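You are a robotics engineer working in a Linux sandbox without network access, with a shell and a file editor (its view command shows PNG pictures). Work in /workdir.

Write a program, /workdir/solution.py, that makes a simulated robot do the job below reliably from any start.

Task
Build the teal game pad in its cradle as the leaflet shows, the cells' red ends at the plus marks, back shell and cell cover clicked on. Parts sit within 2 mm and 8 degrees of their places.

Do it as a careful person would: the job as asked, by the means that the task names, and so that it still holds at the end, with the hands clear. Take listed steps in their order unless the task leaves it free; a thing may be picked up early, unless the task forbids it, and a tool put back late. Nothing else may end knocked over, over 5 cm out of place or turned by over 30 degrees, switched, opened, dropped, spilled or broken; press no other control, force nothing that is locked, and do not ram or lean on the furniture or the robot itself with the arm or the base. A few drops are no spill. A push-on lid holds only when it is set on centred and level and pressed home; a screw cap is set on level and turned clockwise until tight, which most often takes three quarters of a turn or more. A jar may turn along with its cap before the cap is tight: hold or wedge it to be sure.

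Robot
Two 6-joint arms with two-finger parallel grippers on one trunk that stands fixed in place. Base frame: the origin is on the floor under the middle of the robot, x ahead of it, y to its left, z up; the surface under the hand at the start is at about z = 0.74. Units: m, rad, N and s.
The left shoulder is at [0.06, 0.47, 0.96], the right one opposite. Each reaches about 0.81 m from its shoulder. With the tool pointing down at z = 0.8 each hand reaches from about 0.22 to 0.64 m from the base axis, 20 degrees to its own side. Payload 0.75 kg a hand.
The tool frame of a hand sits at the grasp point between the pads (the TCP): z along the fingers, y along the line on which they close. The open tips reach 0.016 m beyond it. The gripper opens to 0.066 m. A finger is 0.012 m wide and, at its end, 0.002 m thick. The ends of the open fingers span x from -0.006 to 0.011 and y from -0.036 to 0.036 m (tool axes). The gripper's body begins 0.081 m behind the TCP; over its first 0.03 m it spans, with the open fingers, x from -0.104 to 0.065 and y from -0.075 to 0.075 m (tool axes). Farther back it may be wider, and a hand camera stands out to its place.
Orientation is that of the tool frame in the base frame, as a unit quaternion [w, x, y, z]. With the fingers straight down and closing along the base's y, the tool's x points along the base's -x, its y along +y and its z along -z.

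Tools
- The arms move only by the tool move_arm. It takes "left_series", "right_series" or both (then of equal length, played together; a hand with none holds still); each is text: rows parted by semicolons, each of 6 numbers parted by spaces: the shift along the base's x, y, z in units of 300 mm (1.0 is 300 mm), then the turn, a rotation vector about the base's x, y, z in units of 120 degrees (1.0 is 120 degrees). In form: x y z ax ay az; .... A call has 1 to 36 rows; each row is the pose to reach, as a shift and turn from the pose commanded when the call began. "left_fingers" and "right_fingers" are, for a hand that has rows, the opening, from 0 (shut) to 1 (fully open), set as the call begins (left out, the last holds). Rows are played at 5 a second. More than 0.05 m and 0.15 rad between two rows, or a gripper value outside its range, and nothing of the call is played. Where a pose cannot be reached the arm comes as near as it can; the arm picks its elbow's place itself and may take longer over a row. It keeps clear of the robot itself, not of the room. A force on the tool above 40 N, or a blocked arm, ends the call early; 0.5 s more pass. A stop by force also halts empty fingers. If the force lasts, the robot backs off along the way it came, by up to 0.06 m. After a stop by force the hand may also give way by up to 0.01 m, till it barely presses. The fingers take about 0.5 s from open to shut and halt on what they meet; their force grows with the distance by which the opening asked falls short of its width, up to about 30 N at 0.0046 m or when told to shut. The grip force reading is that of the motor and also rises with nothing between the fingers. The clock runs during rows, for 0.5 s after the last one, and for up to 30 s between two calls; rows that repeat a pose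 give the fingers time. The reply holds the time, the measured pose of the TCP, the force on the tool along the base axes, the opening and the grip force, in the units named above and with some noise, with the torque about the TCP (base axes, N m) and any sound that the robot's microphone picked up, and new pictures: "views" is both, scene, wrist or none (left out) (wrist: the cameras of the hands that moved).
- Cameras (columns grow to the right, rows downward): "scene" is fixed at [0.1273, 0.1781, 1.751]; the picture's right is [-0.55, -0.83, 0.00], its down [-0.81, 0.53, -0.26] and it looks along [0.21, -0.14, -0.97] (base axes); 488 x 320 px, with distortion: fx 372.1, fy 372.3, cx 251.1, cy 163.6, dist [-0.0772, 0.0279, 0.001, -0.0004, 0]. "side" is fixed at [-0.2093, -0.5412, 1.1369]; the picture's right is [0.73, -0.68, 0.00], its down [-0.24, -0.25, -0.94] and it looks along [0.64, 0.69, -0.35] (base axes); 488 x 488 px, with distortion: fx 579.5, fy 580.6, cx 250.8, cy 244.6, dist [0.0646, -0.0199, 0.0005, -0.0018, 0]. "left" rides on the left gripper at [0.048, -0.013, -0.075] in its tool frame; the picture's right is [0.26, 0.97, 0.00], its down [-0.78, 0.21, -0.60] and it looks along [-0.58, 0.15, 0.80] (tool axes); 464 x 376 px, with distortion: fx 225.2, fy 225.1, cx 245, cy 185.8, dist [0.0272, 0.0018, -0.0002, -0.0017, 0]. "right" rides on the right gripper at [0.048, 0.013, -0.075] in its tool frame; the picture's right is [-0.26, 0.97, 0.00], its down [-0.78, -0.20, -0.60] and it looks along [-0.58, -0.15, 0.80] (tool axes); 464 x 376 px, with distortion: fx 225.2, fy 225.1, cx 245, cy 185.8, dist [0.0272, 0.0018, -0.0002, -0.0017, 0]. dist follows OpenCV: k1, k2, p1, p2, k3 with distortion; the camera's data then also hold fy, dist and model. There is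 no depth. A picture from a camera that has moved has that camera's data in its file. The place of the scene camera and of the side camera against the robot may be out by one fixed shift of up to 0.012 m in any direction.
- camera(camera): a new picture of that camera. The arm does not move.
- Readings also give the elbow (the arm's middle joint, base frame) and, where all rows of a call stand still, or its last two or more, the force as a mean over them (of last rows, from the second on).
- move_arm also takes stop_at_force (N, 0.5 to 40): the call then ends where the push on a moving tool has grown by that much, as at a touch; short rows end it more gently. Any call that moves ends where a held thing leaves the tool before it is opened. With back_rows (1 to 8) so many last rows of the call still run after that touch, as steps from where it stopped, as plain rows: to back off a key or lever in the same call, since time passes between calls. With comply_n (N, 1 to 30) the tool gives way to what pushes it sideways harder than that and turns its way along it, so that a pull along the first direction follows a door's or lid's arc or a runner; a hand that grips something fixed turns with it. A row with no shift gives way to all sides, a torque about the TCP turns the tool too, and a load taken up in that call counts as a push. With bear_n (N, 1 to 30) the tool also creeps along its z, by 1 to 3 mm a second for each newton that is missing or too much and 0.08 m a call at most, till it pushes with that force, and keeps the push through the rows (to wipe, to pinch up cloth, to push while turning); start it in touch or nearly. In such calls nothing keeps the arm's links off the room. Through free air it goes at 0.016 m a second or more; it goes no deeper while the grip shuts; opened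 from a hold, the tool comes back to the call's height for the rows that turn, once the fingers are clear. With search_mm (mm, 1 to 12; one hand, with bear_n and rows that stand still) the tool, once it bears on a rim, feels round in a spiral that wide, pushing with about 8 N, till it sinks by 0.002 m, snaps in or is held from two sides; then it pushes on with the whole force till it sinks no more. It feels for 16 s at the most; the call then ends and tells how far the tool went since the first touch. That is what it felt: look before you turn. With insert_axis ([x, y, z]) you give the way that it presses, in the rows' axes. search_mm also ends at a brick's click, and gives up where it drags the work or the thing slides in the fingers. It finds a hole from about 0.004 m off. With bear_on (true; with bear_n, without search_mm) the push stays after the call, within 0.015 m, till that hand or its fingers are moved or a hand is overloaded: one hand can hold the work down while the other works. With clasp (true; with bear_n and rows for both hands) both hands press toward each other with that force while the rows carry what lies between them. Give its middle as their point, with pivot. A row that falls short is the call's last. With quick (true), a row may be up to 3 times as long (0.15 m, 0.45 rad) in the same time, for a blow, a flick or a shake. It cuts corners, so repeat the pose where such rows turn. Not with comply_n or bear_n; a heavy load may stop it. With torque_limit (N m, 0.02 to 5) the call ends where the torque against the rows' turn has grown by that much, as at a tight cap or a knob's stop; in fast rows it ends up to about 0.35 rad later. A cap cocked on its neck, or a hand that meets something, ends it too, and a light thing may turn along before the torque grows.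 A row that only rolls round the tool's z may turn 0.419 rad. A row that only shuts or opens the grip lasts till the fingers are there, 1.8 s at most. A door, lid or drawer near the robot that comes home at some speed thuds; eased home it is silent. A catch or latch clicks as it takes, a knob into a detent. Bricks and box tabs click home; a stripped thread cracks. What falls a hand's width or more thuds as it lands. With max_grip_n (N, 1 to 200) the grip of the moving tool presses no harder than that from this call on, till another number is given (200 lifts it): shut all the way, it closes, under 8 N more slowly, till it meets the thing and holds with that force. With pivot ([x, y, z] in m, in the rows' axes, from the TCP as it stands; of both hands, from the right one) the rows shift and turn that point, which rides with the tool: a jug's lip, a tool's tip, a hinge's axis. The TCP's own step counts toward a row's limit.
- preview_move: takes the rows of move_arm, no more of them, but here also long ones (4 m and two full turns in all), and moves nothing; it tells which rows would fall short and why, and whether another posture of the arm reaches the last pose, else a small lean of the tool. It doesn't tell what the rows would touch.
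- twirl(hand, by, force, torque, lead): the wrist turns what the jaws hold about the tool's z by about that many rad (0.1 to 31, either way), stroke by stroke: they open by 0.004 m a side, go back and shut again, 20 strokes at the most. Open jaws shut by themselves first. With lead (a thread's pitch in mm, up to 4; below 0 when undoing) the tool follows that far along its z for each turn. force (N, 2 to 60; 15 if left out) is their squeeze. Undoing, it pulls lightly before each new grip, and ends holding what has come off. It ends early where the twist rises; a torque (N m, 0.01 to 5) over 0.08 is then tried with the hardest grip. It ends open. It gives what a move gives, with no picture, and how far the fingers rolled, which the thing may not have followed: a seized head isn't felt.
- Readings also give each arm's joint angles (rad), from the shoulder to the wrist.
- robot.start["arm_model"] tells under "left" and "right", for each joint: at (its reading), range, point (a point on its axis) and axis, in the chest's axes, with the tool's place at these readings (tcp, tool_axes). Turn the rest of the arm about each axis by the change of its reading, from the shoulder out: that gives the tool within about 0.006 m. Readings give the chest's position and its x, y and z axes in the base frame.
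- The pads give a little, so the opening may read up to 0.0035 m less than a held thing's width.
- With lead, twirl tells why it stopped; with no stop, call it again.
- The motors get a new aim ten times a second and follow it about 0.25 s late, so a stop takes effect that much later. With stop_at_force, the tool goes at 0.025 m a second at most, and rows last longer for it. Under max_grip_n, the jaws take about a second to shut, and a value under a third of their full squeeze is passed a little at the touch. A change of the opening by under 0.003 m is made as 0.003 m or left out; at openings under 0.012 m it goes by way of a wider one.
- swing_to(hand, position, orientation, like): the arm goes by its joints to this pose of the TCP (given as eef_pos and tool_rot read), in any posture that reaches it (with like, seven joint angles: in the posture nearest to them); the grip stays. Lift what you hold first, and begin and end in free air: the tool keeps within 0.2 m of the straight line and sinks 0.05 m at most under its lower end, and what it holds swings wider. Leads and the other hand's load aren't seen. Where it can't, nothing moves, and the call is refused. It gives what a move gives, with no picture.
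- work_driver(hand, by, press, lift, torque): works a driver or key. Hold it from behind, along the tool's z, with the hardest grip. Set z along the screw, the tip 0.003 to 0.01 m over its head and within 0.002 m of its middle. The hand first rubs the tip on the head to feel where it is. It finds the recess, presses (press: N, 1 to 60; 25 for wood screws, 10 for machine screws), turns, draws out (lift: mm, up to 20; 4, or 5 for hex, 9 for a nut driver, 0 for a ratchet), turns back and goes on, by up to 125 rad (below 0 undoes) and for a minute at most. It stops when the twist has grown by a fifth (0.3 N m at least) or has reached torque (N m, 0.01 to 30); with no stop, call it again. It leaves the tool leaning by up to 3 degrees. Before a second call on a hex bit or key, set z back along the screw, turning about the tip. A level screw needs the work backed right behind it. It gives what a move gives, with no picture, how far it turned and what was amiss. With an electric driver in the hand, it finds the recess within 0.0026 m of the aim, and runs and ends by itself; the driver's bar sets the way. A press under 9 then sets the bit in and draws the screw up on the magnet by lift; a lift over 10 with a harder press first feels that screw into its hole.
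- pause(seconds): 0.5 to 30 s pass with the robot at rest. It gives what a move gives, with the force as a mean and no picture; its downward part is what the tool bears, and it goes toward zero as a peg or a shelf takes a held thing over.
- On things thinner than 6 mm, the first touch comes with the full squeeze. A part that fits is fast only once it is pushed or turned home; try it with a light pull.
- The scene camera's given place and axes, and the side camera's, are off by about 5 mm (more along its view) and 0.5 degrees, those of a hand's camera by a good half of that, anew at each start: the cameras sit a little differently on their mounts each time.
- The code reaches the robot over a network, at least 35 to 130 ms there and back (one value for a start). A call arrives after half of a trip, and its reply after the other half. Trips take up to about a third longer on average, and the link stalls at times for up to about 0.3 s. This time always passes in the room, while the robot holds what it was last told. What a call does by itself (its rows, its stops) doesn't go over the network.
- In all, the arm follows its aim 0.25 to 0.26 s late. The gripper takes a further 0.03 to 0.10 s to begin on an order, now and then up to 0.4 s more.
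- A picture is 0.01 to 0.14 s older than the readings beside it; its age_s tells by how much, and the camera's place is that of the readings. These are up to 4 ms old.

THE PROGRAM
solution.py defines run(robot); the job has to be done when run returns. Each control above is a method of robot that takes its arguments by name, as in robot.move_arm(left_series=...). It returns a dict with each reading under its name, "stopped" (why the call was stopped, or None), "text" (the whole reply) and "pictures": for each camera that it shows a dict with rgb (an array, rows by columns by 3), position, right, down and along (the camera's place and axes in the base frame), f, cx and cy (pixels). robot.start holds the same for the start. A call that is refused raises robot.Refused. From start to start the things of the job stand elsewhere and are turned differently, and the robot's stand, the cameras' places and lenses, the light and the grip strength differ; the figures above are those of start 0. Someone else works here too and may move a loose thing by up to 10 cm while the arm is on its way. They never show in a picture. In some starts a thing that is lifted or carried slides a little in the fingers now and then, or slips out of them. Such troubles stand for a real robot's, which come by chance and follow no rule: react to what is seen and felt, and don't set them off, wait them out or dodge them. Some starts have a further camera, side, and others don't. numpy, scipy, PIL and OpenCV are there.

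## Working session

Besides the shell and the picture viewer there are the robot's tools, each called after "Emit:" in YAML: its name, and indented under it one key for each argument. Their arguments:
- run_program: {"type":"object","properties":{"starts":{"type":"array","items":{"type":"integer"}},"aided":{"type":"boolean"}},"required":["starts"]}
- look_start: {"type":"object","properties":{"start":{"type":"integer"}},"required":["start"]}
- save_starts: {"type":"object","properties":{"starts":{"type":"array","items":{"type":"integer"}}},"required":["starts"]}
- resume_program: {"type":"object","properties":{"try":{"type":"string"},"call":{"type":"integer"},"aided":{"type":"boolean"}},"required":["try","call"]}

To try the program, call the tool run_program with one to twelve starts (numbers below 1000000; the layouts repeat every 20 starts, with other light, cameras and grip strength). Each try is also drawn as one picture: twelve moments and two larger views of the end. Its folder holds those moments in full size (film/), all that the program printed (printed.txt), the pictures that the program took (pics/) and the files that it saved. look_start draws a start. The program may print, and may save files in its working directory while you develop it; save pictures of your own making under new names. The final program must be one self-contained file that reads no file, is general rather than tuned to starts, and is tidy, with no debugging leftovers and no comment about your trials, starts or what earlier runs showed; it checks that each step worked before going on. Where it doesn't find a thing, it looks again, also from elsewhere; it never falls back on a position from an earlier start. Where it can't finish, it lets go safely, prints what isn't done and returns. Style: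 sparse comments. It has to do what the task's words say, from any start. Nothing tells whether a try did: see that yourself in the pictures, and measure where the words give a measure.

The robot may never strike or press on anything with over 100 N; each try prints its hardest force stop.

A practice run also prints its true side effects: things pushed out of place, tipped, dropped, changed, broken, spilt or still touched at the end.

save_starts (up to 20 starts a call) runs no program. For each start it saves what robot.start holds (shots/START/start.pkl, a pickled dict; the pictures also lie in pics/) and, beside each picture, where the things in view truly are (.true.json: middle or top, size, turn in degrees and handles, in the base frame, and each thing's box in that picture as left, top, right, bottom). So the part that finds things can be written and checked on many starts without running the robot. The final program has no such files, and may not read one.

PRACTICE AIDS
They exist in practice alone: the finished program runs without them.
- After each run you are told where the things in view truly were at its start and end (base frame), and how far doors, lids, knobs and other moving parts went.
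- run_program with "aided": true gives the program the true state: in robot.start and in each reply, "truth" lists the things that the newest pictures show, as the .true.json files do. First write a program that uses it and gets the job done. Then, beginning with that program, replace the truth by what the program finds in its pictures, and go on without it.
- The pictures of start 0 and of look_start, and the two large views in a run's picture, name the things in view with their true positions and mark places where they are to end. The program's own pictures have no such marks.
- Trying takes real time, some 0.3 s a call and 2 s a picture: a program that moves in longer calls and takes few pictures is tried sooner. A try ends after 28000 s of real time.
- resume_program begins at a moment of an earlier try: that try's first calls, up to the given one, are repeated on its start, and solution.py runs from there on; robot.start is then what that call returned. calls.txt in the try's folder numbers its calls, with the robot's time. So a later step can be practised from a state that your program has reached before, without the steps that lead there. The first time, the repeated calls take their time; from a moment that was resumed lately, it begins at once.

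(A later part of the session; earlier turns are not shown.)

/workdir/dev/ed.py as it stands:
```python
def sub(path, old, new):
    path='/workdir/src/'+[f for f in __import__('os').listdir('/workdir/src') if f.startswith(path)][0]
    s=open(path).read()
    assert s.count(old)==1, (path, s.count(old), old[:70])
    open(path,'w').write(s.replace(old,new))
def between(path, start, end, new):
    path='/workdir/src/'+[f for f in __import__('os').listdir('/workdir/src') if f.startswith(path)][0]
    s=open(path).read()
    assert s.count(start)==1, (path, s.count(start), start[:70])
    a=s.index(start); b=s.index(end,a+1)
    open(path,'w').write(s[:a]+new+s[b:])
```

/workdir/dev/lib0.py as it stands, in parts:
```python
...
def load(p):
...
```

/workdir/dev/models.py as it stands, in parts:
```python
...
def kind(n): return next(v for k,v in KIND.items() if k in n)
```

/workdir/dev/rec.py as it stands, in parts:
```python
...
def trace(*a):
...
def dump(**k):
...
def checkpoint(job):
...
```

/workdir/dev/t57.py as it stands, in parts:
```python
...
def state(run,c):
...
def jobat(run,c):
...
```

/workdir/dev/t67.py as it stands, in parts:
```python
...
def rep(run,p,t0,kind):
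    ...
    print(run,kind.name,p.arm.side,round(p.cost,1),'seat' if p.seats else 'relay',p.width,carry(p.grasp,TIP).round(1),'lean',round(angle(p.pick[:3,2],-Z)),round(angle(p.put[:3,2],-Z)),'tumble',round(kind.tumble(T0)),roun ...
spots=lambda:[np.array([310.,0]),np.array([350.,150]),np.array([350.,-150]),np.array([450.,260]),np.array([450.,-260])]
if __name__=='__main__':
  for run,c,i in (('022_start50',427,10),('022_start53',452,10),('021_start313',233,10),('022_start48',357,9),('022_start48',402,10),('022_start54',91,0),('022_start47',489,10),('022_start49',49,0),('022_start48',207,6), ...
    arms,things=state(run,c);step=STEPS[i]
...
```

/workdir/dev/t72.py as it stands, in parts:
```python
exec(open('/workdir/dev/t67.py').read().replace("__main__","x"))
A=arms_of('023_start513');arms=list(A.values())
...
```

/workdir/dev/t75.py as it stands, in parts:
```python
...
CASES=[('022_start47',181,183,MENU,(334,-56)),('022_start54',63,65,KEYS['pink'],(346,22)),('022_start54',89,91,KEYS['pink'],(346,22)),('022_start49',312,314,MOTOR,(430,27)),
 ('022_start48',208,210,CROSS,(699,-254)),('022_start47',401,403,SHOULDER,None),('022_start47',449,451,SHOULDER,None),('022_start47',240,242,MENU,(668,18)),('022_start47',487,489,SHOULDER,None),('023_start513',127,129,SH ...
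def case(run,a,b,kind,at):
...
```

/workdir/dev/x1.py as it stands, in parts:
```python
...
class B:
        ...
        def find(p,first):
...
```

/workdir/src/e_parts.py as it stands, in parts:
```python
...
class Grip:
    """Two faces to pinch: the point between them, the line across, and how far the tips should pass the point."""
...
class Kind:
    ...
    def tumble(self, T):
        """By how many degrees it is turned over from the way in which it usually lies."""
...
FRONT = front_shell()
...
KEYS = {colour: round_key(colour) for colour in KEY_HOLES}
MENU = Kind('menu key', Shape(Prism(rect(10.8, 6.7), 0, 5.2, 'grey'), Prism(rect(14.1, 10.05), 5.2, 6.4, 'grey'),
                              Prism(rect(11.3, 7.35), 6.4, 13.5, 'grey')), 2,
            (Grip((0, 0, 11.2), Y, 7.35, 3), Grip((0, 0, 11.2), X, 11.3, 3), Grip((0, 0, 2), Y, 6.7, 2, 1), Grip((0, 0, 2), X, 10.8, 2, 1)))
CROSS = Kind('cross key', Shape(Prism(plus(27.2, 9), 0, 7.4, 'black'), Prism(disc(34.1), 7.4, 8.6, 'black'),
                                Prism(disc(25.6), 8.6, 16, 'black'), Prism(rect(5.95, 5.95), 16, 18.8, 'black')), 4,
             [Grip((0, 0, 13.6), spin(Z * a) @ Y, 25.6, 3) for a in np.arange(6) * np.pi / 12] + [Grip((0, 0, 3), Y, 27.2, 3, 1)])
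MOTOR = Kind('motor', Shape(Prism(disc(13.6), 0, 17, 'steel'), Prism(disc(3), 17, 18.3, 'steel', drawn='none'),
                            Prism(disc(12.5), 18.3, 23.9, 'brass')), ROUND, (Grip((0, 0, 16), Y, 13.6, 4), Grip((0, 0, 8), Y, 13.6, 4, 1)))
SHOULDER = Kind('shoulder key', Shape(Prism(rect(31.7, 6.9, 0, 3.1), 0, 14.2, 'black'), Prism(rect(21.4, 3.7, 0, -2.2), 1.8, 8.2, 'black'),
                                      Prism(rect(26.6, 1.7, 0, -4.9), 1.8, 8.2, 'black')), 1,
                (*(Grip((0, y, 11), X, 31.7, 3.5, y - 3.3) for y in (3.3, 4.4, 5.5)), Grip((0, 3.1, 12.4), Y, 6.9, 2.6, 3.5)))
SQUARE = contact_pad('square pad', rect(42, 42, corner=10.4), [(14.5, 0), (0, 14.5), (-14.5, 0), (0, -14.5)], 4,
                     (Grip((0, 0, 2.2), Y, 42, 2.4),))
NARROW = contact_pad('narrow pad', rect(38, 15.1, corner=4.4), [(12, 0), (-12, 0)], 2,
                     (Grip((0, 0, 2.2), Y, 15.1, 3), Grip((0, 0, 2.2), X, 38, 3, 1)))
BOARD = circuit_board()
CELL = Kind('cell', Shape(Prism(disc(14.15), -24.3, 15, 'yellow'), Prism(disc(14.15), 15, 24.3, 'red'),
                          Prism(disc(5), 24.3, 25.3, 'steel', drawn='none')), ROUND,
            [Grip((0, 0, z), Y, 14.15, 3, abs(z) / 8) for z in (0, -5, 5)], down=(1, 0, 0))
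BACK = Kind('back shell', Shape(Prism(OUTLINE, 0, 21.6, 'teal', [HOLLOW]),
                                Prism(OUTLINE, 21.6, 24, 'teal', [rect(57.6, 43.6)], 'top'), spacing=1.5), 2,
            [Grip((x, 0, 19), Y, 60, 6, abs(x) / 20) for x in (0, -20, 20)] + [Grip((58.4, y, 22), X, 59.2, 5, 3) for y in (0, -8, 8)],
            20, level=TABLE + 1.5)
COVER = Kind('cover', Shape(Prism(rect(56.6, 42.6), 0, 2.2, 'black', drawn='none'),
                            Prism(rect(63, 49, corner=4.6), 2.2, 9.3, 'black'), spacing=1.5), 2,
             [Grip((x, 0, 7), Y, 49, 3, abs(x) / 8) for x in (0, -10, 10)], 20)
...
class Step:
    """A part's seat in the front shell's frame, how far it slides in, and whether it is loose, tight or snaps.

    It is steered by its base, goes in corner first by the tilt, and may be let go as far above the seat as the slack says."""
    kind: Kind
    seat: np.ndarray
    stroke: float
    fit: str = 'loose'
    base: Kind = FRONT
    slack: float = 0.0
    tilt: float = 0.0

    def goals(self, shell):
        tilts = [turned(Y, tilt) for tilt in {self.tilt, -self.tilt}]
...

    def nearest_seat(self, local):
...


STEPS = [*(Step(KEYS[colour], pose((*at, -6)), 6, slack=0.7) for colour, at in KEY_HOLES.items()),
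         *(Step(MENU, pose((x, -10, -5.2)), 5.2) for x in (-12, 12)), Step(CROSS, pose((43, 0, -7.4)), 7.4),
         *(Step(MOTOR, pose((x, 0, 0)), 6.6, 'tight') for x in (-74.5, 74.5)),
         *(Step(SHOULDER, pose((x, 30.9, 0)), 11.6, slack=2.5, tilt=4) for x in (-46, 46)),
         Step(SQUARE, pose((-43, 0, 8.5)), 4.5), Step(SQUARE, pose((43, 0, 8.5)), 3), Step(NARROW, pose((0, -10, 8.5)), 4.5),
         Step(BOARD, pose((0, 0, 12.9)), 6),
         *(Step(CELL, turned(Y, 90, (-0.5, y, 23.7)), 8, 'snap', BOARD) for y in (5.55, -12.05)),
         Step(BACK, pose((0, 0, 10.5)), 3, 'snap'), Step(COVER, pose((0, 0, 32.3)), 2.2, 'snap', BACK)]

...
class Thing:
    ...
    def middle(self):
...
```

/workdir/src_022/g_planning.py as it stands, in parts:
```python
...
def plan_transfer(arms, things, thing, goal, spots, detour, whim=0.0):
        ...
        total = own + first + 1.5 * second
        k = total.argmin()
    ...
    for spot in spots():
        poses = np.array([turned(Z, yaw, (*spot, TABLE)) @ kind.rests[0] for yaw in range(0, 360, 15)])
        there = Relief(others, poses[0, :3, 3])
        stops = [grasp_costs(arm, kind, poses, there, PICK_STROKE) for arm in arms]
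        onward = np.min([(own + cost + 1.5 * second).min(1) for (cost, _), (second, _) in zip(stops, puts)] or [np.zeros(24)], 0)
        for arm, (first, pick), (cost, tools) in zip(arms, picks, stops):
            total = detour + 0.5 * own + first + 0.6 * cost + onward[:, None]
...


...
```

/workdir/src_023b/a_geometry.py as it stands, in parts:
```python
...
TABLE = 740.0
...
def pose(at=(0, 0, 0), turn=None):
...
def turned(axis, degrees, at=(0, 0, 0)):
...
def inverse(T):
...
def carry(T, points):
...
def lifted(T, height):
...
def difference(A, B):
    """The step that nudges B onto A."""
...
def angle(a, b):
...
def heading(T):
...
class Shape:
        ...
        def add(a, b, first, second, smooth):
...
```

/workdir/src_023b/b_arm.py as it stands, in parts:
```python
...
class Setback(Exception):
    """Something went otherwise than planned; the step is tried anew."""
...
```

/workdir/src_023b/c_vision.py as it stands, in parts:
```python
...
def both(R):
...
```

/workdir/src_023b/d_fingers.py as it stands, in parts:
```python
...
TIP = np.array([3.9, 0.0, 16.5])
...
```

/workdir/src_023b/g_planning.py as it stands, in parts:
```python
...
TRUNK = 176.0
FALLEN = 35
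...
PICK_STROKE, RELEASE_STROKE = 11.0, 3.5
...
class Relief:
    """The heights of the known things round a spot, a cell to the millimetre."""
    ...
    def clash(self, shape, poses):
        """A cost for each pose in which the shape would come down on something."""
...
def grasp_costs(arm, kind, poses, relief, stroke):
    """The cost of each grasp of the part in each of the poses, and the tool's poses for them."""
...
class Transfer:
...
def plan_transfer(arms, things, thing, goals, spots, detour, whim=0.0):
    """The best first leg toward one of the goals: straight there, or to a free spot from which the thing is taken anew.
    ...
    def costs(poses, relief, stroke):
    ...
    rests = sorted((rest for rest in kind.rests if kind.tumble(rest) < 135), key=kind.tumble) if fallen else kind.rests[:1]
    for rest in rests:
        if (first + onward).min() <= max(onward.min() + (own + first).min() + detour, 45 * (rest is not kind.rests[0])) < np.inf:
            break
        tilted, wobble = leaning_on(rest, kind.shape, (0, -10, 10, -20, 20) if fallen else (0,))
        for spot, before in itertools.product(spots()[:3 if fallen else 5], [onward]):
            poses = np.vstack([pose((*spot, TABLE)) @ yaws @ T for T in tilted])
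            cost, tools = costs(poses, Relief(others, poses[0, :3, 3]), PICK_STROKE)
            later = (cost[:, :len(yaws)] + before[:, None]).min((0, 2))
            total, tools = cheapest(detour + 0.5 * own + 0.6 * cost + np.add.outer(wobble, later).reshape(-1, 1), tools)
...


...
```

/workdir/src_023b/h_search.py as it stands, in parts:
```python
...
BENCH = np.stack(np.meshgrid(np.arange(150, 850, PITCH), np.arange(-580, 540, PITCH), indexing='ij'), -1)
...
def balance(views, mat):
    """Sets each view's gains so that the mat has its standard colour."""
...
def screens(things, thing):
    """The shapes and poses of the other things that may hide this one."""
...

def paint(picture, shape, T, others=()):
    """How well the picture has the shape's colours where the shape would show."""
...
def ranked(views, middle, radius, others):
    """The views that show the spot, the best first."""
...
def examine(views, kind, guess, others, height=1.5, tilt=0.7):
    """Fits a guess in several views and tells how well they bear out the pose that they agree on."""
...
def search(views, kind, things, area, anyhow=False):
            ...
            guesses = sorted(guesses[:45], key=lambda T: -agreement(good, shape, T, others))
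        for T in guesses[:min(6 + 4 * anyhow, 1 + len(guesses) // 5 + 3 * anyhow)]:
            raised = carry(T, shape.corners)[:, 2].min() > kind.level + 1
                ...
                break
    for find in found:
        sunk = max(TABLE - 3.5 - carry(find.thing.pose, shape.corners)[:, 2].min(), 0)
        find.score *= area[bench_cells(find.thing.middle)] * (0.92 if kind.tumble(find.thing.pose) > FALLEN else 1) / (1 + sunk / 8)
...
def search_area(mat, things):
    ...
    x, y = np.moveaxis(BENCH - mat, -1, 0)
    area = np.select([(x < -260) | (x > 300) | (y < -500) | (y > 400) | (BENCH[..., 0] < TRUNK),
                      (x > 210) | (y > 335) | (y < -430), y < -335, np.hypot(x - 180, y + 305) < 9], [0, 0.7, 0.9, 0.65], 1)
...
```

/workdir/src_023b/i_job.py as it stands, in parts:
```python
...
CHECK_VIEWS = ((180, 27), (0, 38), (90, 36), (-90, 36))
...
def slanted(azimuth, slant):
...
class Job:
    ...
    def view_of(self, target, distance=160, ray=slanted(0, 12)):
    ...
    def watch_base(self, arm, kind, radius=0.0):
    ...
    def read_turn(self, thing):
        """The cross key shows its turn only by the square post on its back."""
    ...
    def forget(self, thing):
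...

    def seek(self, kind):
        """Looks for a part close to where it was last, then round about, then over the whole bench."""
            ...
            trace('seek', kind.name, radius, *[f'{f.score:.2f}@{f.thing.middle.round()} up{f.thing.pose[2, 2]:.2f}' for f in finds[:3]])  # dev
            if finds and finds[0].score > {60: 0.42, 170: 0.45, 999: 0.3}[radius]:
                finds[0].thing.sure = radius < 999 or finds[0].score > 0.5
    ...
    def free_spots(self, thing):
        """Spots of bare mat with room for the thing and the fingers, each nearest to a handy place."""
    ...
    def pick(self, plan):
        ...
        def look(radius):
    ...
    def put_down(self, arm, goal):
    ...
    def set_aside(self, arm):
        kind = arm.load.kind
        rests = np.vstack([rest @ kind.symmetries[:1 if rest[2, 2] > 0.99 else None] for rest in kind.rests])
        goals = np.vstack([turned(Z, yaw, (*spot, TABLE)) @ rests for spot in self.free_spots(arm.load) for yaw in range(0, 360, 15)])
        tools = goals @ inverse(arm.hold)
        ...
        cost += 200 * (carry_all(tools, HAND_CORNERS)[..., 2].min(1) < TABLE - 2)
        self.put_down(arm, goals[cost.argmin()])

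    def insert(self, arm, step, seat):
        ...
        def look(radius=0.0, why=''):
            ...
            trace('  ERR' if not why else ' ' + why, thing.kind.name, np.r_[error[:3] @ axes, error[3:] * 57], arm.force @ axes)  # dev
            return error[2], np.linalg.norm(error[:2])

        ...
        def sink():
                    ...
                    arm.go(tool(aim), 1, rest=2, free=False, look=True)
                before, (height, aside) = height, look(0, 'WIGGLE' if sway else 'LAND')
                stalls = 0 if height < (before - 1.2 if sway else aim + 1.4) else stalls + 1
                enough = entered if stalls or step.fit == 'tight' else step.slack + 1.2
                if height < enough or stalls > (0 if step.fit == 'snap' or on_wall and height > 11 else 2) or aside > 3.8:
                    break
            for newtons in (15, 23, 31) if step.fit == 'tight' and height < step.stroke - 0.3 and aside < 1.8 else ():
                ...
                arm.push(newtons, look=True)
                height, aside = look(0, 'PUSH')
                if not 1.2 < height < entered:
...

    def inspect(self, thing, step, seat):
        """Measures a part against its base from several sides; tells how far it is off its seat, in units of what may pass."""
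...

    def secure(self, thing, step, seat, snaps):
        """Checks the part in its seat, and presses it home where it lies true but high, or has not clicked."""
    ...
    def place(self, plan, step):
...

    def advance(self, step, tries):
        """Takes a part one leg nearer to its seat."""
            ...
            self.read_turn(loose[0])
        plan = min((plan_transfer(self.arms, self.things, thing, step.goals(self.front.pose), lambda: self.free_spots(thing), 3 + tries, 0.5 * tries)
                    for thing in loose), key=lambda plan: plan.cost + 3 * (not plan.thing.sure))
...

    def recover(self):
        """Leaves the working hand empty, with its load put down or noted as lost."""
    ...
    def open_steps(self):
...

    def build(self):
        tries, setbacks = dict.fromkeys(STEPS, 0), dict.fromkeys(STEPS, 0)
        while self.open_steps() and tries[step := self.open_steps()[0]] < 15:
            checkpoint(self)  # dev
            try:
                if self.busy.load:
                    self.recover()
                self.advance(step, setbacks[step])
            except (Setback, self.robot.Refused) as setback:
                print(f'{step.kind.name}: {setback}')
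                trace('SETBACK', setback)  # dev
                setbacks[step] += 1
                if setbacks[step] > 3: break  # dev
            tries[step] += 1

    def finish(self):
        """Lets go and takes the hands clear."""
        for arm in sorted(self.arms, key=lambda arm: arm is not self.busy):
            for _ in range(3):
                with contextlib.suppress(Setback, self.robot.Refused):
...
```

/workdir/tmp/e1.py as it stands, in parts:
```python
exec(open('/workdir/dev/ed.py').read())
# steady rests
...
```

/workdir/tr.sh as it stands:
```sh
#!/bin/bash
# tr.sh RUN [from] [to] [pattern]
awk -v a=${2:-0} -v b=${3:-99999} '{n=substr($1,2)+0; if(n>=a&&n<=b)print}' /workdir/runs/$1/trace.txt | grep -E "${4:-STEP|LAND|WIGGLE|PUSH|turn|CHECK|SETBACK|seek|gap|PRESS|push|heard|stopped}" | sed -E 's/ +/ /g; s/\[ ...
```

```bash
cd /workdir && cat > tmp/e2.py <<'EOF'
exec(open('/workdir/dev/ed.py').read())
between('h', "        for T in guesses[:min(6 + 4 * anyhow", "    for find in found:\n        sunk",
'''        rivals = []
        for T in guesses[:min(6 + 4 * anyhow, 1 + len(guesses) // 5 + 3 * anyhow)]:
            raised = carry(T, shape.corners)[:, 2].min() > kind.level + 1
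            rivals.append(examine(good, kind, T, others, *((8, 8) if raised or kind is BOARD else (1.5, 0.7))))
            if rivals[-1].score < 0.15:
                break
        found += sorted(rivals, key=lambda find: -find.score ** 0.1 * sum(seen.evidence for seen in find.sightings))[:1 if anyhow else None]
''')
sub('h', "(BENCH[..., 0] < TRUNK),", "(BENCH[..., 0] < TRUNK + 12),")
sub('g', "        for spot, before in itertools.product(spots()[:3 if fallen else 5], [onward]):",
         "        for spot, before in itertools.product(spots[:3 if fallen else 5], [onward]):")
sub('g', '''            cost, tools = costs(poses, Relief(others, poses[0, :3, 3]), PICK_STROKE)
''', '''            there = Relief(others, poses[0, :3, 3])
            cost, tools = costs(poses, there, PICK_STROKE)
            cost += there.clash(kind.shape, poses)[:, None]
''')
sub('i', "lambda: self.free_spots(thing), 3 + tries", "self.free_spots(thing), 3 + tries")
sub('i', '''        self.put_down(arm, goals[cost.argmin()])
''', '''        for share in np.array_split(np.arange(len(goals)), len(spots)):
            cost[share] += Relief([thing for thing in self.things if thing is not arm.load], goals[share[0], :3, 3]).clash(kind.shape, goals[share])
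        self.put_down(arm, goals[cost.argmin()])
''')
sub('i', '''        kind = arm.load.kind
        rests =''', '''        kind, spots = arm.load.kind, self.free_spots(arm.load)
        rests =''')
sub('i', "for spot in self.free_spots(arm.load) for yaw", "for spot in spots for yaw")
sub('e', "Grip((0, 3.1, 12.4), Y, 6.9, 2.6, 3.5)))", "Grip((0, 1.5, 9), X, 31.7, 2.5, 3), Grip((0, 3.1, 12.4), Y, 6.9, 2.6, 3.5)))")
EOF
python tmp/e2.py && sed -i 's/^spots=lambda:/spots=/' dev/t67.py && (python dev/t75.py "[1,3,5,6,8]" > tmp/o1.txt 2>&1 & python dev/t67.py > tmp/o2.txt 2>&1; wait); cat tmp/o1.txt tmp/o2.txt
```

```text
1 t54 pink key False 0.38@[348.  22. 747.] t0 [0.37 0.46 0.35] 0.4
1 t54 pink key True 0.59@[346.  22. 747.] t106 [0.66 0.64 0.66] 1.6
3 t49 motor False 0.08@[464.  49. 751.] t0 [0.22 0.23 0.22] 0.06@[391.  60. 752.] t0 [0.15 0.14 0.11] 0.7
3 t49 motor True 0.53@[429.  27. 768.] t79 [0.63 0.7  0.66] 0.08@[446.  13. 769.] t83 [0.25 0.27 0.3 ] 4.6
5 t47 shoulder key False 0.37@[531.  55. 746.] t0 [0.55 0.37 0.33] 0.00@[499. 113. 747.] t0 [0.11 0.14 0.34] 0.7
5 t47 shoulder key True 0.46@[532.  55. 746.] t90 [0.65 0.55 0.53] 0.00@[459.   6. 768.] t90 [0.42 0.56 0.4 ] 6.6
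6 t47 shoulder key False 0.56@[523.  36. 746.] t1 [0.57 0.54 0.75] 0.41@[535.  55. 747.] t1 [0.43 0.47 0.47] 1.0
6 t47 shoulder key True 0.52@[523.  36. 747.] t179 [0.58 0.6  0.72] 0.41@[534.  55. 747.] t89 [0.48 0.48 0.55] 9.9
8 t47 shoulder key False 0.39@[533.  59. 745.] t1 [0.47 0.42 0.44] 0.25@[503.  46. 753.] t1 [0.8  0.58 0.26] 1.6
8 t47 shoulder key True 0.47@[532.  58. 746.] t90 [0.59 0.5  0.6 ] 0.06@[532. 112. 747.] t90 [0.21 0.17 0.18] 9.8
022_start50 shoulder key left 17.1 seat 31.7 [ 0.   4.6 10.7] lean 36 36 tumble 0 4 q [1.16 0.7 ] t 0.6
022_start48 shoulder key right 4.3 seat 31.7 [ 0.   3.3 10.7] lean 6 7 tumble 0 4 q [1.07 0.73] t 0.1
022_start48 shoulder key right 2.5 seat 31.7 [0.  3.2 9.6] lean 6 7 tumble 0 4 q [0.94 1.  ] t 0.1
022_start49 pink key left 6.2 seat 10.9 [-0.5  0.  10.9] lean 24 24 tumble 0 0 q [0.95 1.07] t 1.9
021_start43 board left 4.3 relay 56.2 [0.  2.6 5. ] lean 9 6 tumble 10 0 q [0.88 1.2 ] t 8.3
021_start43 cell right 13.0 seat 14.15 [0.3 0.  0. ] lean 11 15 tumble 4 0 q [0.88 1.09] t 0.7
021_start43 back shell right 7.3 relay 59.2 [58.4 -6.  17.4] lean 25 24 tumble 1 0 q [0.61 1.79] t 7.4
flip pink key right 19.6 relay 10.9 [ 0.2  0.  11.8] lean 32 44 tumble 71 10 q [0.7  1.83] t 3.6
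flip pink key right 17.9 relay 11.1 [2.3 0.  2.9] lean 15 31 tumble 106 71 q [0.77 1.55] t 5.4
flip pink key right 29.4 relay 11.1 [1.  0.  3.8] lean 36 53 tumble 180 91 q [0.77 1.8 ] t 5.2
flip menu key right 17.9 relay 6.7 [0.8 0.  2. ] lean 18 18 tumble 72 72 q [0.61 1.79] t 6.1
flip menu key right 18.8 relay 11.3 [ 0.  -0.3 11. ] lean 41 50 tumble 101 10 q [0.74 1.82] t 4.8
flip menu key right 19.7 relay 6.7 [0.8 0.  1.9] lean 17 12 tumble 101 72 q [0.6  1.79] t 6.4
flip menu key right 30.8 relay 10.8 [0.  0.1 2.2] lean 24 45 tumble 180 111 q [0.88 1.44] t 8.4
flip motor right 20.7 relay 13.6 [-1.5  0.   7.5] lean 23 52 tumble 90 20 q [0.73 1.89] t 7.7
flip motor left 21.3 relay 13.6 [ 2.4  0.  11.2] lean 36 44 tumble 180 100 q [0.7  1.83] t 13.6
flip shoulder key left inf relay 31.7 [0.  3.3 7.5] lean 90 0 tumble 90 0 q [0.87 1.21] t 60.3
flip shoulder key right 30.0 relay 31.7 [ 0.   3.  11.2] lean 42 32 tumble 90 100 q [0.77 1.56] t 41.0
flip shoulder key left inf relay 31.7 [0.  3.3 7.5] lean 132 0 tumble 132 0 q [0.87 1.21] t 58.9
flip shoulder key left inf relay 31.7 [0.  3.3 7.5] lean 180 0 tumble 180 0 q [0.87 1.21] t 62.1
flip cross key left inf relay 25.6 [ 0.   0.  10.6] lean 180 0 tumble 180 0 q [0.88 1.17] t 14.8
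```

```bash
cd /workdir && cat > dev/t79.py <<'EOF'
exec(open('/workdir/dev/t67.py').read().replace("'__main__'","'x'"))
arms,things=state('022_start48',49)
k=SHOULDER;G,W,C=k.grasps
print(len(G))
for yaw in (0,40,90,130,180,220,270,310):
  T=turned(Z,yaw,(380,-120,TABLE))@k.rests[1]
  for arm in arms:
    cost,tools=grasp_costs(arm,k,T[None],Relief([],T[:3,3]),11)
    cost=cost[0];tools=tools[0]
    ap=np.degrees(np.arctan2(G[:,1,2],-G[:,2,2]))  # approach angle from upright
    ok=np.isfinite(cost)
    if ok.any():
        j=np.flatnonzero(ok)[np.argsort(ap[ok]+0.1*cost[ok])[:2]]
        print(yaw,arm.side,ok.sum(),[(round(ap[i]),round(cost[i],1),round(C[i],1),carry(G[i],TIP).round(1)) for i in j])
EOF
python dev/t79.py; cat src/d_fingers.py | head -40
```

```text
1992
0 left 65 [(36, np.float64(11.7), np.float64(6.0), array([0. , 1.6, 8.8])), (36, np.float64(12.5), np.float64(4.6), array([0. , 2.1, 8.2]))]
0 right 292 [(48, np.float64(17.7), np.float64(3.0), array([0. , 3.4, 7.3])), (54, np.float64(3.7), np.float64(6.0), array([0. , 1.7, 8.9]))]
40 left 64 [(36, np.float64(13.2), np.float64(6.0), array([0. , 1.6, 8.8])), (36, np.float64(14.1), np.float64(4.6), array([0. , 2.1, 8.2]))]
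40 right 310 [(36, np.float64(11.9), np.float64(6.0), array([0. , 1.6, 8.8])), (36, np.float64(12.8), np.float64(4.6), array([0. , 2.1, 8.2]))]
90 right 301 [(36, np.float64(11.8), np.float64(6.0), array([0. , 1.6, 8.8])), (36, np.float64(12.6), np.float64(4.6), array([0. , 2.1, 8.2]))]
130 right 122 [(66, np.float64(3.8), np.float64(6.0), array([0. , 1.7, 8.9])), (66, np.float64(3.9), np.float64(4.6), array([0. , 2.4, 8.6]))]
180 left 54 [(114, np.float64(4.5), np.float64(6.0), array([0. , 1.7, 9.1])), (114, np.float64(4.8), np.float64(4.6), array([0. , 2.4, 9.4]))]
180 right 296 [(36, np.float64(11.8), np.float64(6.0), array([0. , 1.6, 8.8])), (36, np.float64(12.7), np.float64(4.6), array([0. , 2.1, 8.2]))]
220 left 66 [(114, np.float64(2.4), np.float64(6.0), array([0. , 1.7, 9.1])), (114, np.float64(2.5), np.float64(4.6), array([0. , 2.4, 9.4]))]
220 right 310 [(36, np.float64(11.7), np.float64(6.0), array([0. , 1.6, 8.8])), (36, np.float64(12.6), np.float64(4.6), array([0. , 2.1, 8.2]))]
270 right 300 [(48, np.float64(8.3), np.float64(6.0), array([0. , 1.7, 8.8])), (48, np.float64(8.4), np.float64(4.6), array([0. , 2.2, 8.3]))]
310 right 123 [(60, np.float64(3.5), np.float64(4.6), array([0. , 2.4, 8.5])), (60, np.float64(3.6), np.float64(6.0), array([0. , 1.7, 8.9]))]


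# ---------------------------------------------------------------- fingers

TIP = np.array([3.9, 0.0, 16.5])


def finger_section(z):
    """The corners of the +y finger's cross section at this z of the tool, with the fingers shut."""
    back = TIP[2] - z
    return np.array([(x, y, z) for x in (8.8 + 0.199 * back, -1 - 0.365 * back) for y in (0.102 * back - 0.12, 1.92 + 0.442 * back)])


FINGER_PIECES = [np.vstack([finger_section(16.5), finger_section(-40)]),
                 np.array([(x, y, z) for x, z in ((20, -39), (25.5, -45), (25, -53), (19.5, -60), (19.5, -76), (-30, -68),
                                                  (-21.6, -40)) for y in (1.7 - 0.102 * z, 27.5 - 0.15 * (z + 39))])]


def finger_skin():
    rows = []
    for z in (16.5, 15, 13, 11, 8, 5, 1, -4, -10, -18, -28, -40):
        near_in, near_out, far_in, far_out = finger_section(z)
        rows += [np.linspace(near_in, far_in, 5), np.linspace(near_out, far_out, 5)]
    return np.vstack(rows)


def box_skin(low, high):
    return np.array(list(itertools.product(*(np.linspace(a, b, int((b - a) / 25) + 2) for a, b in zip(low, high)))))


FINGER_SKIN = finger_skin()
BODY = np.vstack([box_skin((-35, -75, -111), (35, 75, -81)), box_skin((-104, -30, -130), (-60, 30, -85)),
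                  box_skin((35, -35, -111), (68, 35, -78)), box_skin((-35, -40, -200), (35, 40, -200))[::2]])


def on_fingers(points, gap):
    """Points of the +y finger, on both fingers at this opening."""
    return np.stack([(points + Y * gap / 2) * (1, side, 1) for side in (1, -1)])
```

```bash
cd /workdir && cat > dev/t79.py <<'EOF'
exec(open('/workdir/dev/t67.py').read().replace("'__main__'","'x'"))
arms,things=state('022_start48',49)
k=SHOULDER;G,W,C=k.grasps
ap=np.degrees(np.arctan2(G[:,1,2],-G[:,2,2]))
T=turned(Z,40,(380,-120,TABLE))@k.rests[1]
arm=arms[1]
c1,_=grasp_costs(arm,k,T[None],Relief([],T[:3,3]),11);c1=c1[0]
yaws = np.array([turned(Z, yaw) for yaw in range(0, 360, 30)])
for tilt in (0,10,-10,20,-20):
    U=turned(X,tilt)@k.rests[0];U=lifted(U,-carry(U,k.shape.corners)[:,2].min())
    P=pose((350,-150,TABLE))@yaws@U
    t0=time.time();c2,tools=grasp_costs(arm,k,P,Relief([],P[0,:3,3]),11)
    tot=c1+c2.min(0)+C;j=tot.argmin()
    print(tilt,round(time.time()-t0,2),np.isfinite(c2).sum(),sorted(set(ap[np.isfinite(c2).any(0)&(W>20)].round()))[::3],'best',tot[j],ap[j],c1[j],c2.min(0)[j])
print(things[0].pose[:3,3], [(t.kind.name,t.middle.round()) for t in things[:2]])
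g=STEPS[9].goals(things[0].pose)
for a in arms: print(grasp_costs(a,k,g,Relief(things[:2],g[0,:3,3]),3.5)[0].min())
EOF
python dev/t79.py
```

```text
0 0.55 6455 [np.float64(-54.0), np.float64(-36.0), np.float64(-18.0), np.float64(0.0), np.float64(18.0), np.float64(36.0), np.float64(54.0)] best 17.234519669510668 54.00000000000001 2.7710924863755038 10.833427183135166
10 0.4 6305 [np.float64(-60.0), np.float64(-42.0), np.float64(-24.0), np.float64(-6.0), np.float64(12.0), np.float64(30.0)] best inf 0.0 inf 0.13119927037008697
-10 0.4 6307 [np.float64(-42.0), np.float64(-24.0), np.float64(-6.0), np.float64(12.0), np.float64(30.0), np.float64(48.0)] best 12.736173578474219 54.00000000000001 2.7710924863755038 6.335081092098714
20 0.4 6238 [np.float64(-72.0), np.float64(-54.0), np.float64(-36.0), np.float64(-18.0), np.float64(0.0), np.float64(18.0)] best inf 0.0 inf 0.5207976238465502
-20 0.38 6209 [np.float64(-30.0), np.float64(-12.0), np.float64(6.0), np.float64(24.0), np.float64(42.0), np.float64(60.0)] best 9.902149286823303 59.99999999999999 3.1563690428246542 3.115780243998647
[432.11 -56.96 755.45] [('front shell', array([432., -57., 764.])), ('cradle', array([432., -57., 749.]))]
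0.7442350053034004
0.4582053685862194
```

```bash
cd /workdir && cat > tmp/e3.py <<'EOF'
exec(open('/workdir/dev/ed.py').read())
between('e', "                (*(Grip((0, y, 11), X, 31.7", "SQUARE = contact_pad",
'''                (*(Grip((0, y, 11), X, 31.7, 3.5, y - 3.3) for y in (3.3, 4.4, 5.5)), Grip((0, 1.5, 9), X, 31.7, 2.5, 3),
                 Grip((0, 3.1, 12.4), Y, 6.9, 2.6, 3.5), Grip((0, 1.5, 7.1), Z, 14.2, 3, 4)))
''')
sub('g', "    for rest in rests:\n        if (first + onward)", "    for rest in rests if np.isfinite(first).any() else ():\n        if (first + onward)")

# shoulder key: sweep inward from a high landing when it lies too far out
sub('i', "            return error[2], np.linalg.norm(error[:2])", "            return error[2], np.linalg.norm(error[:2]), error[:3] @ far")
sub('i', "before, (height, aside) = height, look(", "before, (height, aside, beyond) = height, look(")
sub('i', "height, aside = look(0, 'PUSH')", "height, aside, _ = look(0, 'PUSH')")
sub('i', '''                if height < enough or stalls > (0 if step.fit == 'snap' or on_wall and height > 11 else 2) or aside > 3.8:
''', '''                patience = 0 if step.fit == 'snap' or on_wall and height > 11 and beyond < 0.3 else 2
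                if height < enough or stalls > patience or aside > 3.8:
''')

# checks from several sides
between('i', "    def inspect(self, thing, step, seat):", "    def secure(self",
'''    def locate(self, view, base):
        """The view with its camera's pose in the shell's frame, as the base in the picture tells it."""
        self.watch_base(view.arm, base, 4)
        return view, inverse(self.front.pose) @ view.pose

    def misfit(self, thing, step, cameras):
        """Measures a part in the views; tells how far it is off its pose, in units of what may pass."""
        kind, others = thing.kind, screens(self.things, thing)
        for view, camera in cameras.items():
            view.pose = self.front.pose @ camera
        balance(list(cameras), self.mat)
        views = list(cameras) if len(cameras) <= 5 else ranked(list(cameras), thing.middle, kind.shape.radius, others)[:5]
        find = max((examine(views, kind, lifted(thing.pose, rise * step.stroke), others, 3, 5) for rise in (0, 0.5, 1)), key=lambda find: find.score)
        error = both(self.front.pose[:3, :3]).T @ difference(*(T @ pose(kind.shape.middle) for T in (find.thing.pose, thing.pose)))
        trace(' CHECK', kind.name, find.score, error * [1, 1, 1, 57, 57, 57], [round(float(s.support), 2) for s in find.sightings])  # dev
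        dump(what='check', kind=kind.name, error=error, score=find.score, cameras=list(cameras.values()))  # dev
        return find, error / np.r_[1.6, 1.6, 1.5, np.radians([11 if kind is SHOULDER else 6, 6, 6])]

    def inspect(self, thing, step, seat):
        """Looks at a part in its seat from several sides and returns its misfit."""
        thing.pose, thing.local, thing.sure = self.front.pose @ seat, seat, False
        cameras = dict([self.locate(self.busy.picture, step.base)])
        for pair in (CHECK_VIEWS[:2], CHECK_VIEWS[2:]):
            cameras.update(self.locate(self.view_of(thing.middle, 125, slanted(*look)), step.base) for look in pair)
            find, error = self.misfit(thing, step, cameras)
            if find.score > 0.45 and (np.delete(abs(error), [2] * (step.fit == 'snap')) < 0.75).all():
                break
        if find.score < 0.3:
            self.forget(thing)
            raise Setback(f'the {thing.kind.name} is not in its seat')
        thing.pose, thing.local, thing.sure = find.thing.pose, inverse(self.front.pose) @ find.thing.pose, True
        return error

    def review(self, kinds):
        """Makes sure that the seated parts of these kinds are still in place, before another one hides them."""
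        trace('REVIEW')  # dev
        cameras = dict(self.locate(self.view_of(carry(self.front.pose, (x, 5, 0)), 135, slanted(*look)), FRONT)
                       for x in (-45, 45) for look in CHECK_VIEWS)
        for thing in [thing for thing in self.things if thing.step and thing.kind in kinds]:
            find, error = self.misfit(thing, thing.step, cameras)
            if find.score < 0.25 or (abs(error) > 1.15).any():
                step, thing.step = thing.step, None
                self.view_of(thing.middle, 125)
                self.secure(thing, step, thing.local, self.snaps)

''')
sub('e', "    tilt: float = 0.0\n", "    tilt: float = 0.0\n    hides: tuple = ()\n")
sub('e', '''It is steered by its base, goes in corner first by the tilt, and may be let go as far above the seat as the slack says."""''',
 '''It is steered by its base, goes in corner first by the tilt, and may be let go as far above the seat as the slack says.
    The kinds that it hides are looked over first."""''')
between('e', "         Step(SQUARE, pose((-43, 0, 8.5)), 4.5)", "         *(Step(CELL",
'''         Step(SQUARE, pose((-43, 0, 8.5)), 4.5, hides=(*KEYS.values(), MENU, CROSS, MOTOR, SHOULDER)),
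         Step(SQUARE, pose((43, 0, 8.5)), 3), Step(NARROW, pose((0, -10, 8.5)), 4.5),
         Step(BOARD, pose((0, 0, 12.9)), 6, hides=(SQUARE, NARROW, MOTOR, SHOULDER)),
''')
sub('e', "         Step(BACK, pose((0, 0, 10.5)), 3, 'snap'), Step(COVER", "         Step(BACK, pose((0, 0, 10.5)), 3, 'snap', hides=(BOARD, MOTOR)),\n         Step(COVER")

# moving a neighbour away, and relaxed thresholds
between('i', "    def advance(self, step, tries):", "    def recover(self):",
'''    def plan(self, thing, step, detour, whim):
        plan = plan_transfer(self.arms, self.things, thing, step.goals(self.front.pose), self.free_spots(thing), detour, whim)
        trace('STEP', step.kind.name, plan.arm.side, plan.cost, 'seat' if plan.seats else 'relay', 'lean', angle(plan.pick[:3, 2], -Z), angle(plan.put[:3, 2], -Z), plan.thing.middle, 'width', plan.width, plan.thing.sure, 'at', carry(plan.grasp, TIP))  # dev
        return plan

    def relay(self, plan):
        fallen = plan.thing.kind.tumble(plan.pick @ inverse(plan.grasp)) > FALLEN
        self.put_down(plan.arm, plan.put @ inverse(plan.grasp))
        if fallen:
            self.forget(plan.thing)

    def clear_away(self, things):
        """Moves the first of these loose things that can be moved to a free spot."""
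        for thing in things:
            plan = self.plan(thing, next(step for step in STEPS if step.kind is thing.kind), -99, 1)
            if np.isfinite(plan.cost) and not plan.seats:
                if self.pick(plan):
                    self.relay(plan)
                return

    def fetch(self, step, tries):
        """Looks for a part that is missing; it may lie in its seat, or under the board."""
        try:
            thing = self.seek(step.kind, tries)
        except Setback:
            self.clear_away([thing for thing in self.things if thing.kind is BOARD and not thing.step and thing.middle[2] > TABLE + 10])
            raise
        seat = step.nearest_seat(inverse(self.front.pose) @ thing.pose)
        if (abs(difference(self.front.pose @ seat, thing.pose)) < (3, 3, step.stroke + 3, 0.3, 0.3, 0.3)).all():
            self.secure(thing, step, seat, self.snaps)

    def advance(self, step, tries, setbacks):
        """Takes a part one leg nearer to its seat."""
        loose = [thing for thing in self.things if thing.kind is step.kind and not thing.step]
        if not loose or step.kind in self.last_seen:
            return self.fetch(step, tries)
        loose = [thing for thing in loose if (abs(carry(inverse(self.front.pose), thing.middle)) < (95, 45, 99)).all()] or loose
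        if step.kind is CROSS and loose[0].sure and loose[0].pose[2, 2] > 0.9:
            self.read_turn(loose[0])
        plan = min((self.plan(thing, step, 3 + setbacks, 0.5 * setbacks) for thing in loose), key=lambda plan: plan.cost + 3 * (not plan.thing.sure))
        if not plan.thing.sure:
            self.forget(plan.thing)
        elif not np.isfinite(plan.cost):
            self.clear_away(neighbours(self.things, plan.thing))
            self.forget(plan.thing)
            raise Setback(f'the {step.kind.name} cannot be reached')
        elif self.pick(plan):
            self.place(plan, step) if plan.seats else self.relay(plan)

''')
between('i', "    def build(self):", "    def finish(self):",
'''    def build(self):
        tries, setbacks, reviewed = dict.fromkeys(STEPS, 0), dict.fromkeys(STEPS, 0), set()
        while self.open_steps() and tries[step := self.open_steps()[0]] < 18:
            checkpoint(self)  # dev
            try:
                if self.busy.load:
                    self.recover()
                if step.hides and step not in reviewed:
                    self.review(step.hides)
                    reviewed.add(step)
                self.advance(step, tries[step], setbacks[step])
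            except (Setback, self.robot.Refused) as setback:
                print(f'{step.kind.name}: {setback}')
                trace('SETBACK', setback)  # dev
                setbacks[step] += 1
                if setbacks[step] > 4: break  # dev
            tries[step] += 1

''')
sub('i', "    def seek(self, kind):", "    def seek(self, kind, tries):")
sub('i', "            if finds and finds[0].score > {60: 0.42, 170: 0.45, 999: 0.3}[radius]:",
         "            if finds and finds[0].score > max({60: 0.43, 170: 0.46, 999: 0.3}[radius] - 0.015 * tries, 0.27):")
sub('h', "def paint(picture", '''def neighbours(things, thing):
    """The loose things that lie within a finger's width of this one, the nearest first."""
    skin = cKDTree(carry(thing.pose, thing.kind.shape.skin[0]))
    gaps = {other: skin.query(carry(other.pose, other.kind.shape.skin[0][:2000]))[0].min()
            for other in things if other is not thing and other.local is None and other.sure}
    return sorted((other for other in gaps if gaps[other] < 20), key=gaps.get)


def paint(picture''')
EOF
python tmp/e3.py && ./build.sh && grep -n "STEP'" src/i_job.py | head; sed -i 's/(380,-120,TABLE)/(330,-120,TABLE)/' dev/t67.py; cat > dev/t80.py <<'EOF'
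exec(open('/workdir/dev/t67.py').read().replace("'__main__'","'x'"))
if sys.argv[1]=='a':
  job=jobat('023_start513',125)
  t=[t for t in job.things if t.kind is SHOULDER and not t.step][0]
  t0=time.time();p=job.plan(t,STEPS[10],3,0);print(p.cost,time.time()-t0)
  N=neighbours(job.things,t);print([(n.kind.name,n.middle.round()) for n in N])
  t0=time.time();p=job.plan(N[0],STEPS[14],-99,1);rep('x',p,t0,BOARD);print(p.put[:3,3])
  for run,c in (('022_start47',489),('022_start53',452),('021_start313',233)):
    job=jobat(run,c)
    for t in [t for t in job.things if t.kind is SHOULDER and not t.step]:
      print(run,t.middle.round(),t.pose[2,:3].round(2),[(n.kind.name,n.middle.round()) for n in neighbours(job.things,t)])
else:
  job=jobat('022_start48',49);job.things=job.things[:2]+[t for t in job.things if t.kind in (SHOULDER,BACK)]
  t=[t for t in job.things if t.kind is SHOULDER][0]
  for at,r in (((380,-120),1),((330,-120),1),((330,-120),2),((330,-120),4)):
    t.pose=turned(Z,40,(*at,TABLE))@SHOULDER.rests[r]
    for leg in range(4):
      t0=time.time();p=job.plan(t,STEPS[9],3,0);rep(f'flip{r} {leg}',p,t0,SHOULDER)
      if p.seats or not np.isfinite(p.cost): break
      T=p.put@inverse(p.grasp);R=min(SHOULDER.rests,key=lambda R:angle(R[2,:3],T[2,:3]));t.pose=turned(Z,heading(T@inverse(R)),(*T[:2,3],TABLE))@R
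EOF
(python dev/t80.py a > tmp/o1.txt 2>&1 & python dev/t80.py b > tmp/o2.txt 2>&1; wait); cat tmp/o1.txt tmp/o2.txt
```

```text
472:        trace('STEP', step.kind.name, plan.arm.side, plan.cost, 'seat' if plan.seats else 'relay', 'lean', angle(plan.pick[:3, 2], -Z), angle(plan.put[:3, 2], -Z), plan.thing.middle, 'width', plan.width, plan.thing.sure, 'at', carry(plan.grasp, TIP))  # dev
Traceback (most recent call last):
  File "/workdir/dev/t80.py", line 4, in <module>
    t=[t for t in job.things if t.kind is SHOULDER and not t.step][0]
      ~~~~~~~~~~~~~~~~~~~~~~~~~~~~~~~~~~~~~~~~~~~~~~~~~~~~~~~~~~~~^^^
IndexError: list index out of range
flip1 0 shoulder key left inf seat 31.7 [0.  3.3 7.5] lean 90 4 tumble 90 4 q [1.34 0.2 ] t 0.7
flip1 0 shoulder key right 16.9 relay 31.7 [0.  3.  8.1] lean 30 50 tumble 90 10 q [0.74 1.81] t 14.9
flip1 1 shoulder key right 4.3 seat 31.7 [ 0.   3.3 10.7] lean 6 7 tumble 0 4 q [1.07 0.73] t 0.1
flip2 0 shoulder key right 14.5 relay 31.7 [0.  0.5 8.9] lean 36 44 tumble 90 10 q [0.73 1.77] t 14.4
flip2 1 shoulder key right 4.3 seat 31.7 [ 0.   3.3 10.7] lean 6 7 tumble 0 4 q [1.07 0.73] t 0.1
flip4 0 shoulder key right 29.4 relay 31.7 [ 0.   2.5 10.4] lean 36 44 tumble 180 100 q [0.71 1.83] t 27.5
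flip4 1 shoulder key right 16.9 relay 31.7 [0.  3.  8.1] lean 30 50 tumble 90 10 q [0.74 1.81] t 15.7
flip4 2 shoulder key right 4.3 seat 31.7 [ 0.   3.3 10.7] lean 6 7 tumble 0 4 q [1.07 0.73] t 0.1
```

```bash
cd /workdir && cat > tmp/e4.py <<'EOF'
exec(open('/workdir/dev/ed.py').read())
between('i', "        plan = plan_transfer(self.arms, self.things, thing, step.goals", "    def relay(self",
'''        return plan_transfer(self.arms, self.things, thing, step.goals(self.front.pose), self.free_spots(thing), detour, whim)

''')
sub('i', "            if np.isfinite(plan.cost) and not plan.seats:", "            told(plan)  # dev\n            if np.isfinite(plan.cost) and not plan.seats:")
sub('i', "        if not plan.thing.sure:\n", "        told(plan)  # dev\n        if not plan.thing.sure:\n")
EOF
python tmp/e4.py; cat >> dev/rec.py <<'EOF'
def told(plan):
    trace('STEP', plan.thing.kind.name, plan.arm.side, plan.cost, 'seat' if plan.seats else 'relay', 'lean', angle(plan.pick[:3, 2], -Z), angle(plan.put[:3, 2], -Z), plan.thing.middle, 'width', plan.width, plan.thing.sure, 'at', carry(plan.grasp, TIP))
EOF
ls runs/023_start513/states; ./tr.sh 023_start513 0 135 "STEP|found sh|seek"; sed -i "s/jobat('023_start513',125)/jobat('023_start513',129)/" dev/t80.py; python dev/t80.py a
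```

```text
125.pkl
129.pkl
156.pkl
174.pkl
201.pkl
52.pkl
69.pkl
[52] found shoulder key 0.64*@[402 -59 747] 0.62*@[450 -295 747]
[52] STEP shoulder key right 8.45 relay lean 11.67 12.0 [449.83 -295.09 747.23] width 31.7 True at [0. 4.03 7.58]
[69] STEP shoulder key left 4.96 seat lean 12.0 12.71 [382.43 50.5 747.1] width 31.7 True at [0. 3.37 10.66]
[125] STEP shoulder key left inf relay lean 0.43 0.0 [401.97 -59.16 747.07] width 31.7 True at [0. 3.3 7.5]
[129] seek shoulder key 60 0.47@[400. -61. 746.] up1.00 0.09@[395. -59. 757.] up0.90
[129] STEP shoulder key left inf relay lean 2.0 0.0 [399.9 -60.93 745.79] width 31.7 True at [0. 3.3 7.5]
[132] seek shoulder key 60 0.40@[399. -61. 747.] up1.00 0.00@[420. -77. 749.] up1.00Traceback (most recent call last):
  File "/workdir/dev/t80.py", line 4, in <module>
    t=[t for t in job.things if t.kind is SHOULDER and not t.step][0]
      ~~~~~~~~~~~~~~~~~~~~~~~~~~~~~~~~~~~~~~~~~~~~~~~~~~~~~~~~~~~~^^^
IndexError: list index out of range
```

```bash
cd /workdir && sed -i "s/jobat('023_start513',129)/jobat('023_start513',69)/; s/if t.kind is SHOULDER and not t.step\]\[0\]/if t.kind is SHOULDER and t.middle[1]<0][0]/" dev/t80.py; python dev/t80.py a
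```

```text
inf 0.6043643951416016
[('board', array([431., -23., 754.]))]
x board left -94.4 relay 56.2 [ 0.  -2.7  6.3] lean 9 12 tumble 8 0 q [0.99 0.98] t 4.3
[625.28 285.4  761.59]
```

```bash
cd /workdir && W=200 ./tr.sh 022_start48 207 224 "."; W=200 ./tr.sh 022_start50 290 302 "."
```

```text
[207] base 0.6 493 [-0.48 0.09 -0.59 -0.43 0.04 0.14]
[207] CHECK menu key 0.31 [0.2 -0.45 0.76 2.14 0.85 -0.25] [0.56, 0.51, 0.77, 0.47, 0.57]
[207] STEP cross key right 12.97 seat lean 29.79 30.11 [697.66 -254.31 747.61] width 25.6 False at [-0.11 -0.11 13.34]
[210] seek cross key 60 0.42@[699. -254. 746.] up1.00
[213] turn -5.54 1.16
[213] STEP cross key right 12.87 seat lean 30.41 29.89 [698.78 -253.32 746.21] width 25.6 True at [-0.52 -0.3 12.56]
[215] see 0.6 304 [0.39 -0.59 0.27 0.03 -0.11 -0.]
[216] see 0.63 282 [-0.05 0.17 0.18 -0.2 0.16 -0.]
[217] see 0.59 273 [-0.07 0.24 -0.06 0.1 0.01 0.]
[218] see 0.58 271 [-0.07 0. -0.21 -0.06 -0.05 -0.]
[219] gap 32.0 25.6 33.0 miss [-1.58 -0.09 0.59 -0.14 -0.15 -0.05]
[222] SETBACK the grip on the cross key failed
[290] turn 2.25 1.58
[290] STEP cross key right 6.39 seat lean 23.42 24.22 [487.84 -217.72 744.91] width 25.6 True at [-0.24 -0.42 12.5]
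[292] see 0.73 285 [0.81 0.05 -0.74 -0.04 -0.06 0.]
[293] see 0.79 282 [0.03 0.05 0.75 -0.14 -0.13 0.]
[294] see 0.78 267 [-0.04 -0.01 0.03 0.01 0.03 0.]
[295] see 0.81 245 [-0.05 -0.16 0.24 -0.08 -0.06 -0.]
[296] gap 32.3 25.6 32.9 miss [0.92 1.17 -0.39 -0.29 0.24 0.16]
[299] SETBACK the grip on the cross key failed
[302] seek cross key 60 0.53@[489. -217. 746.] up1.00
```

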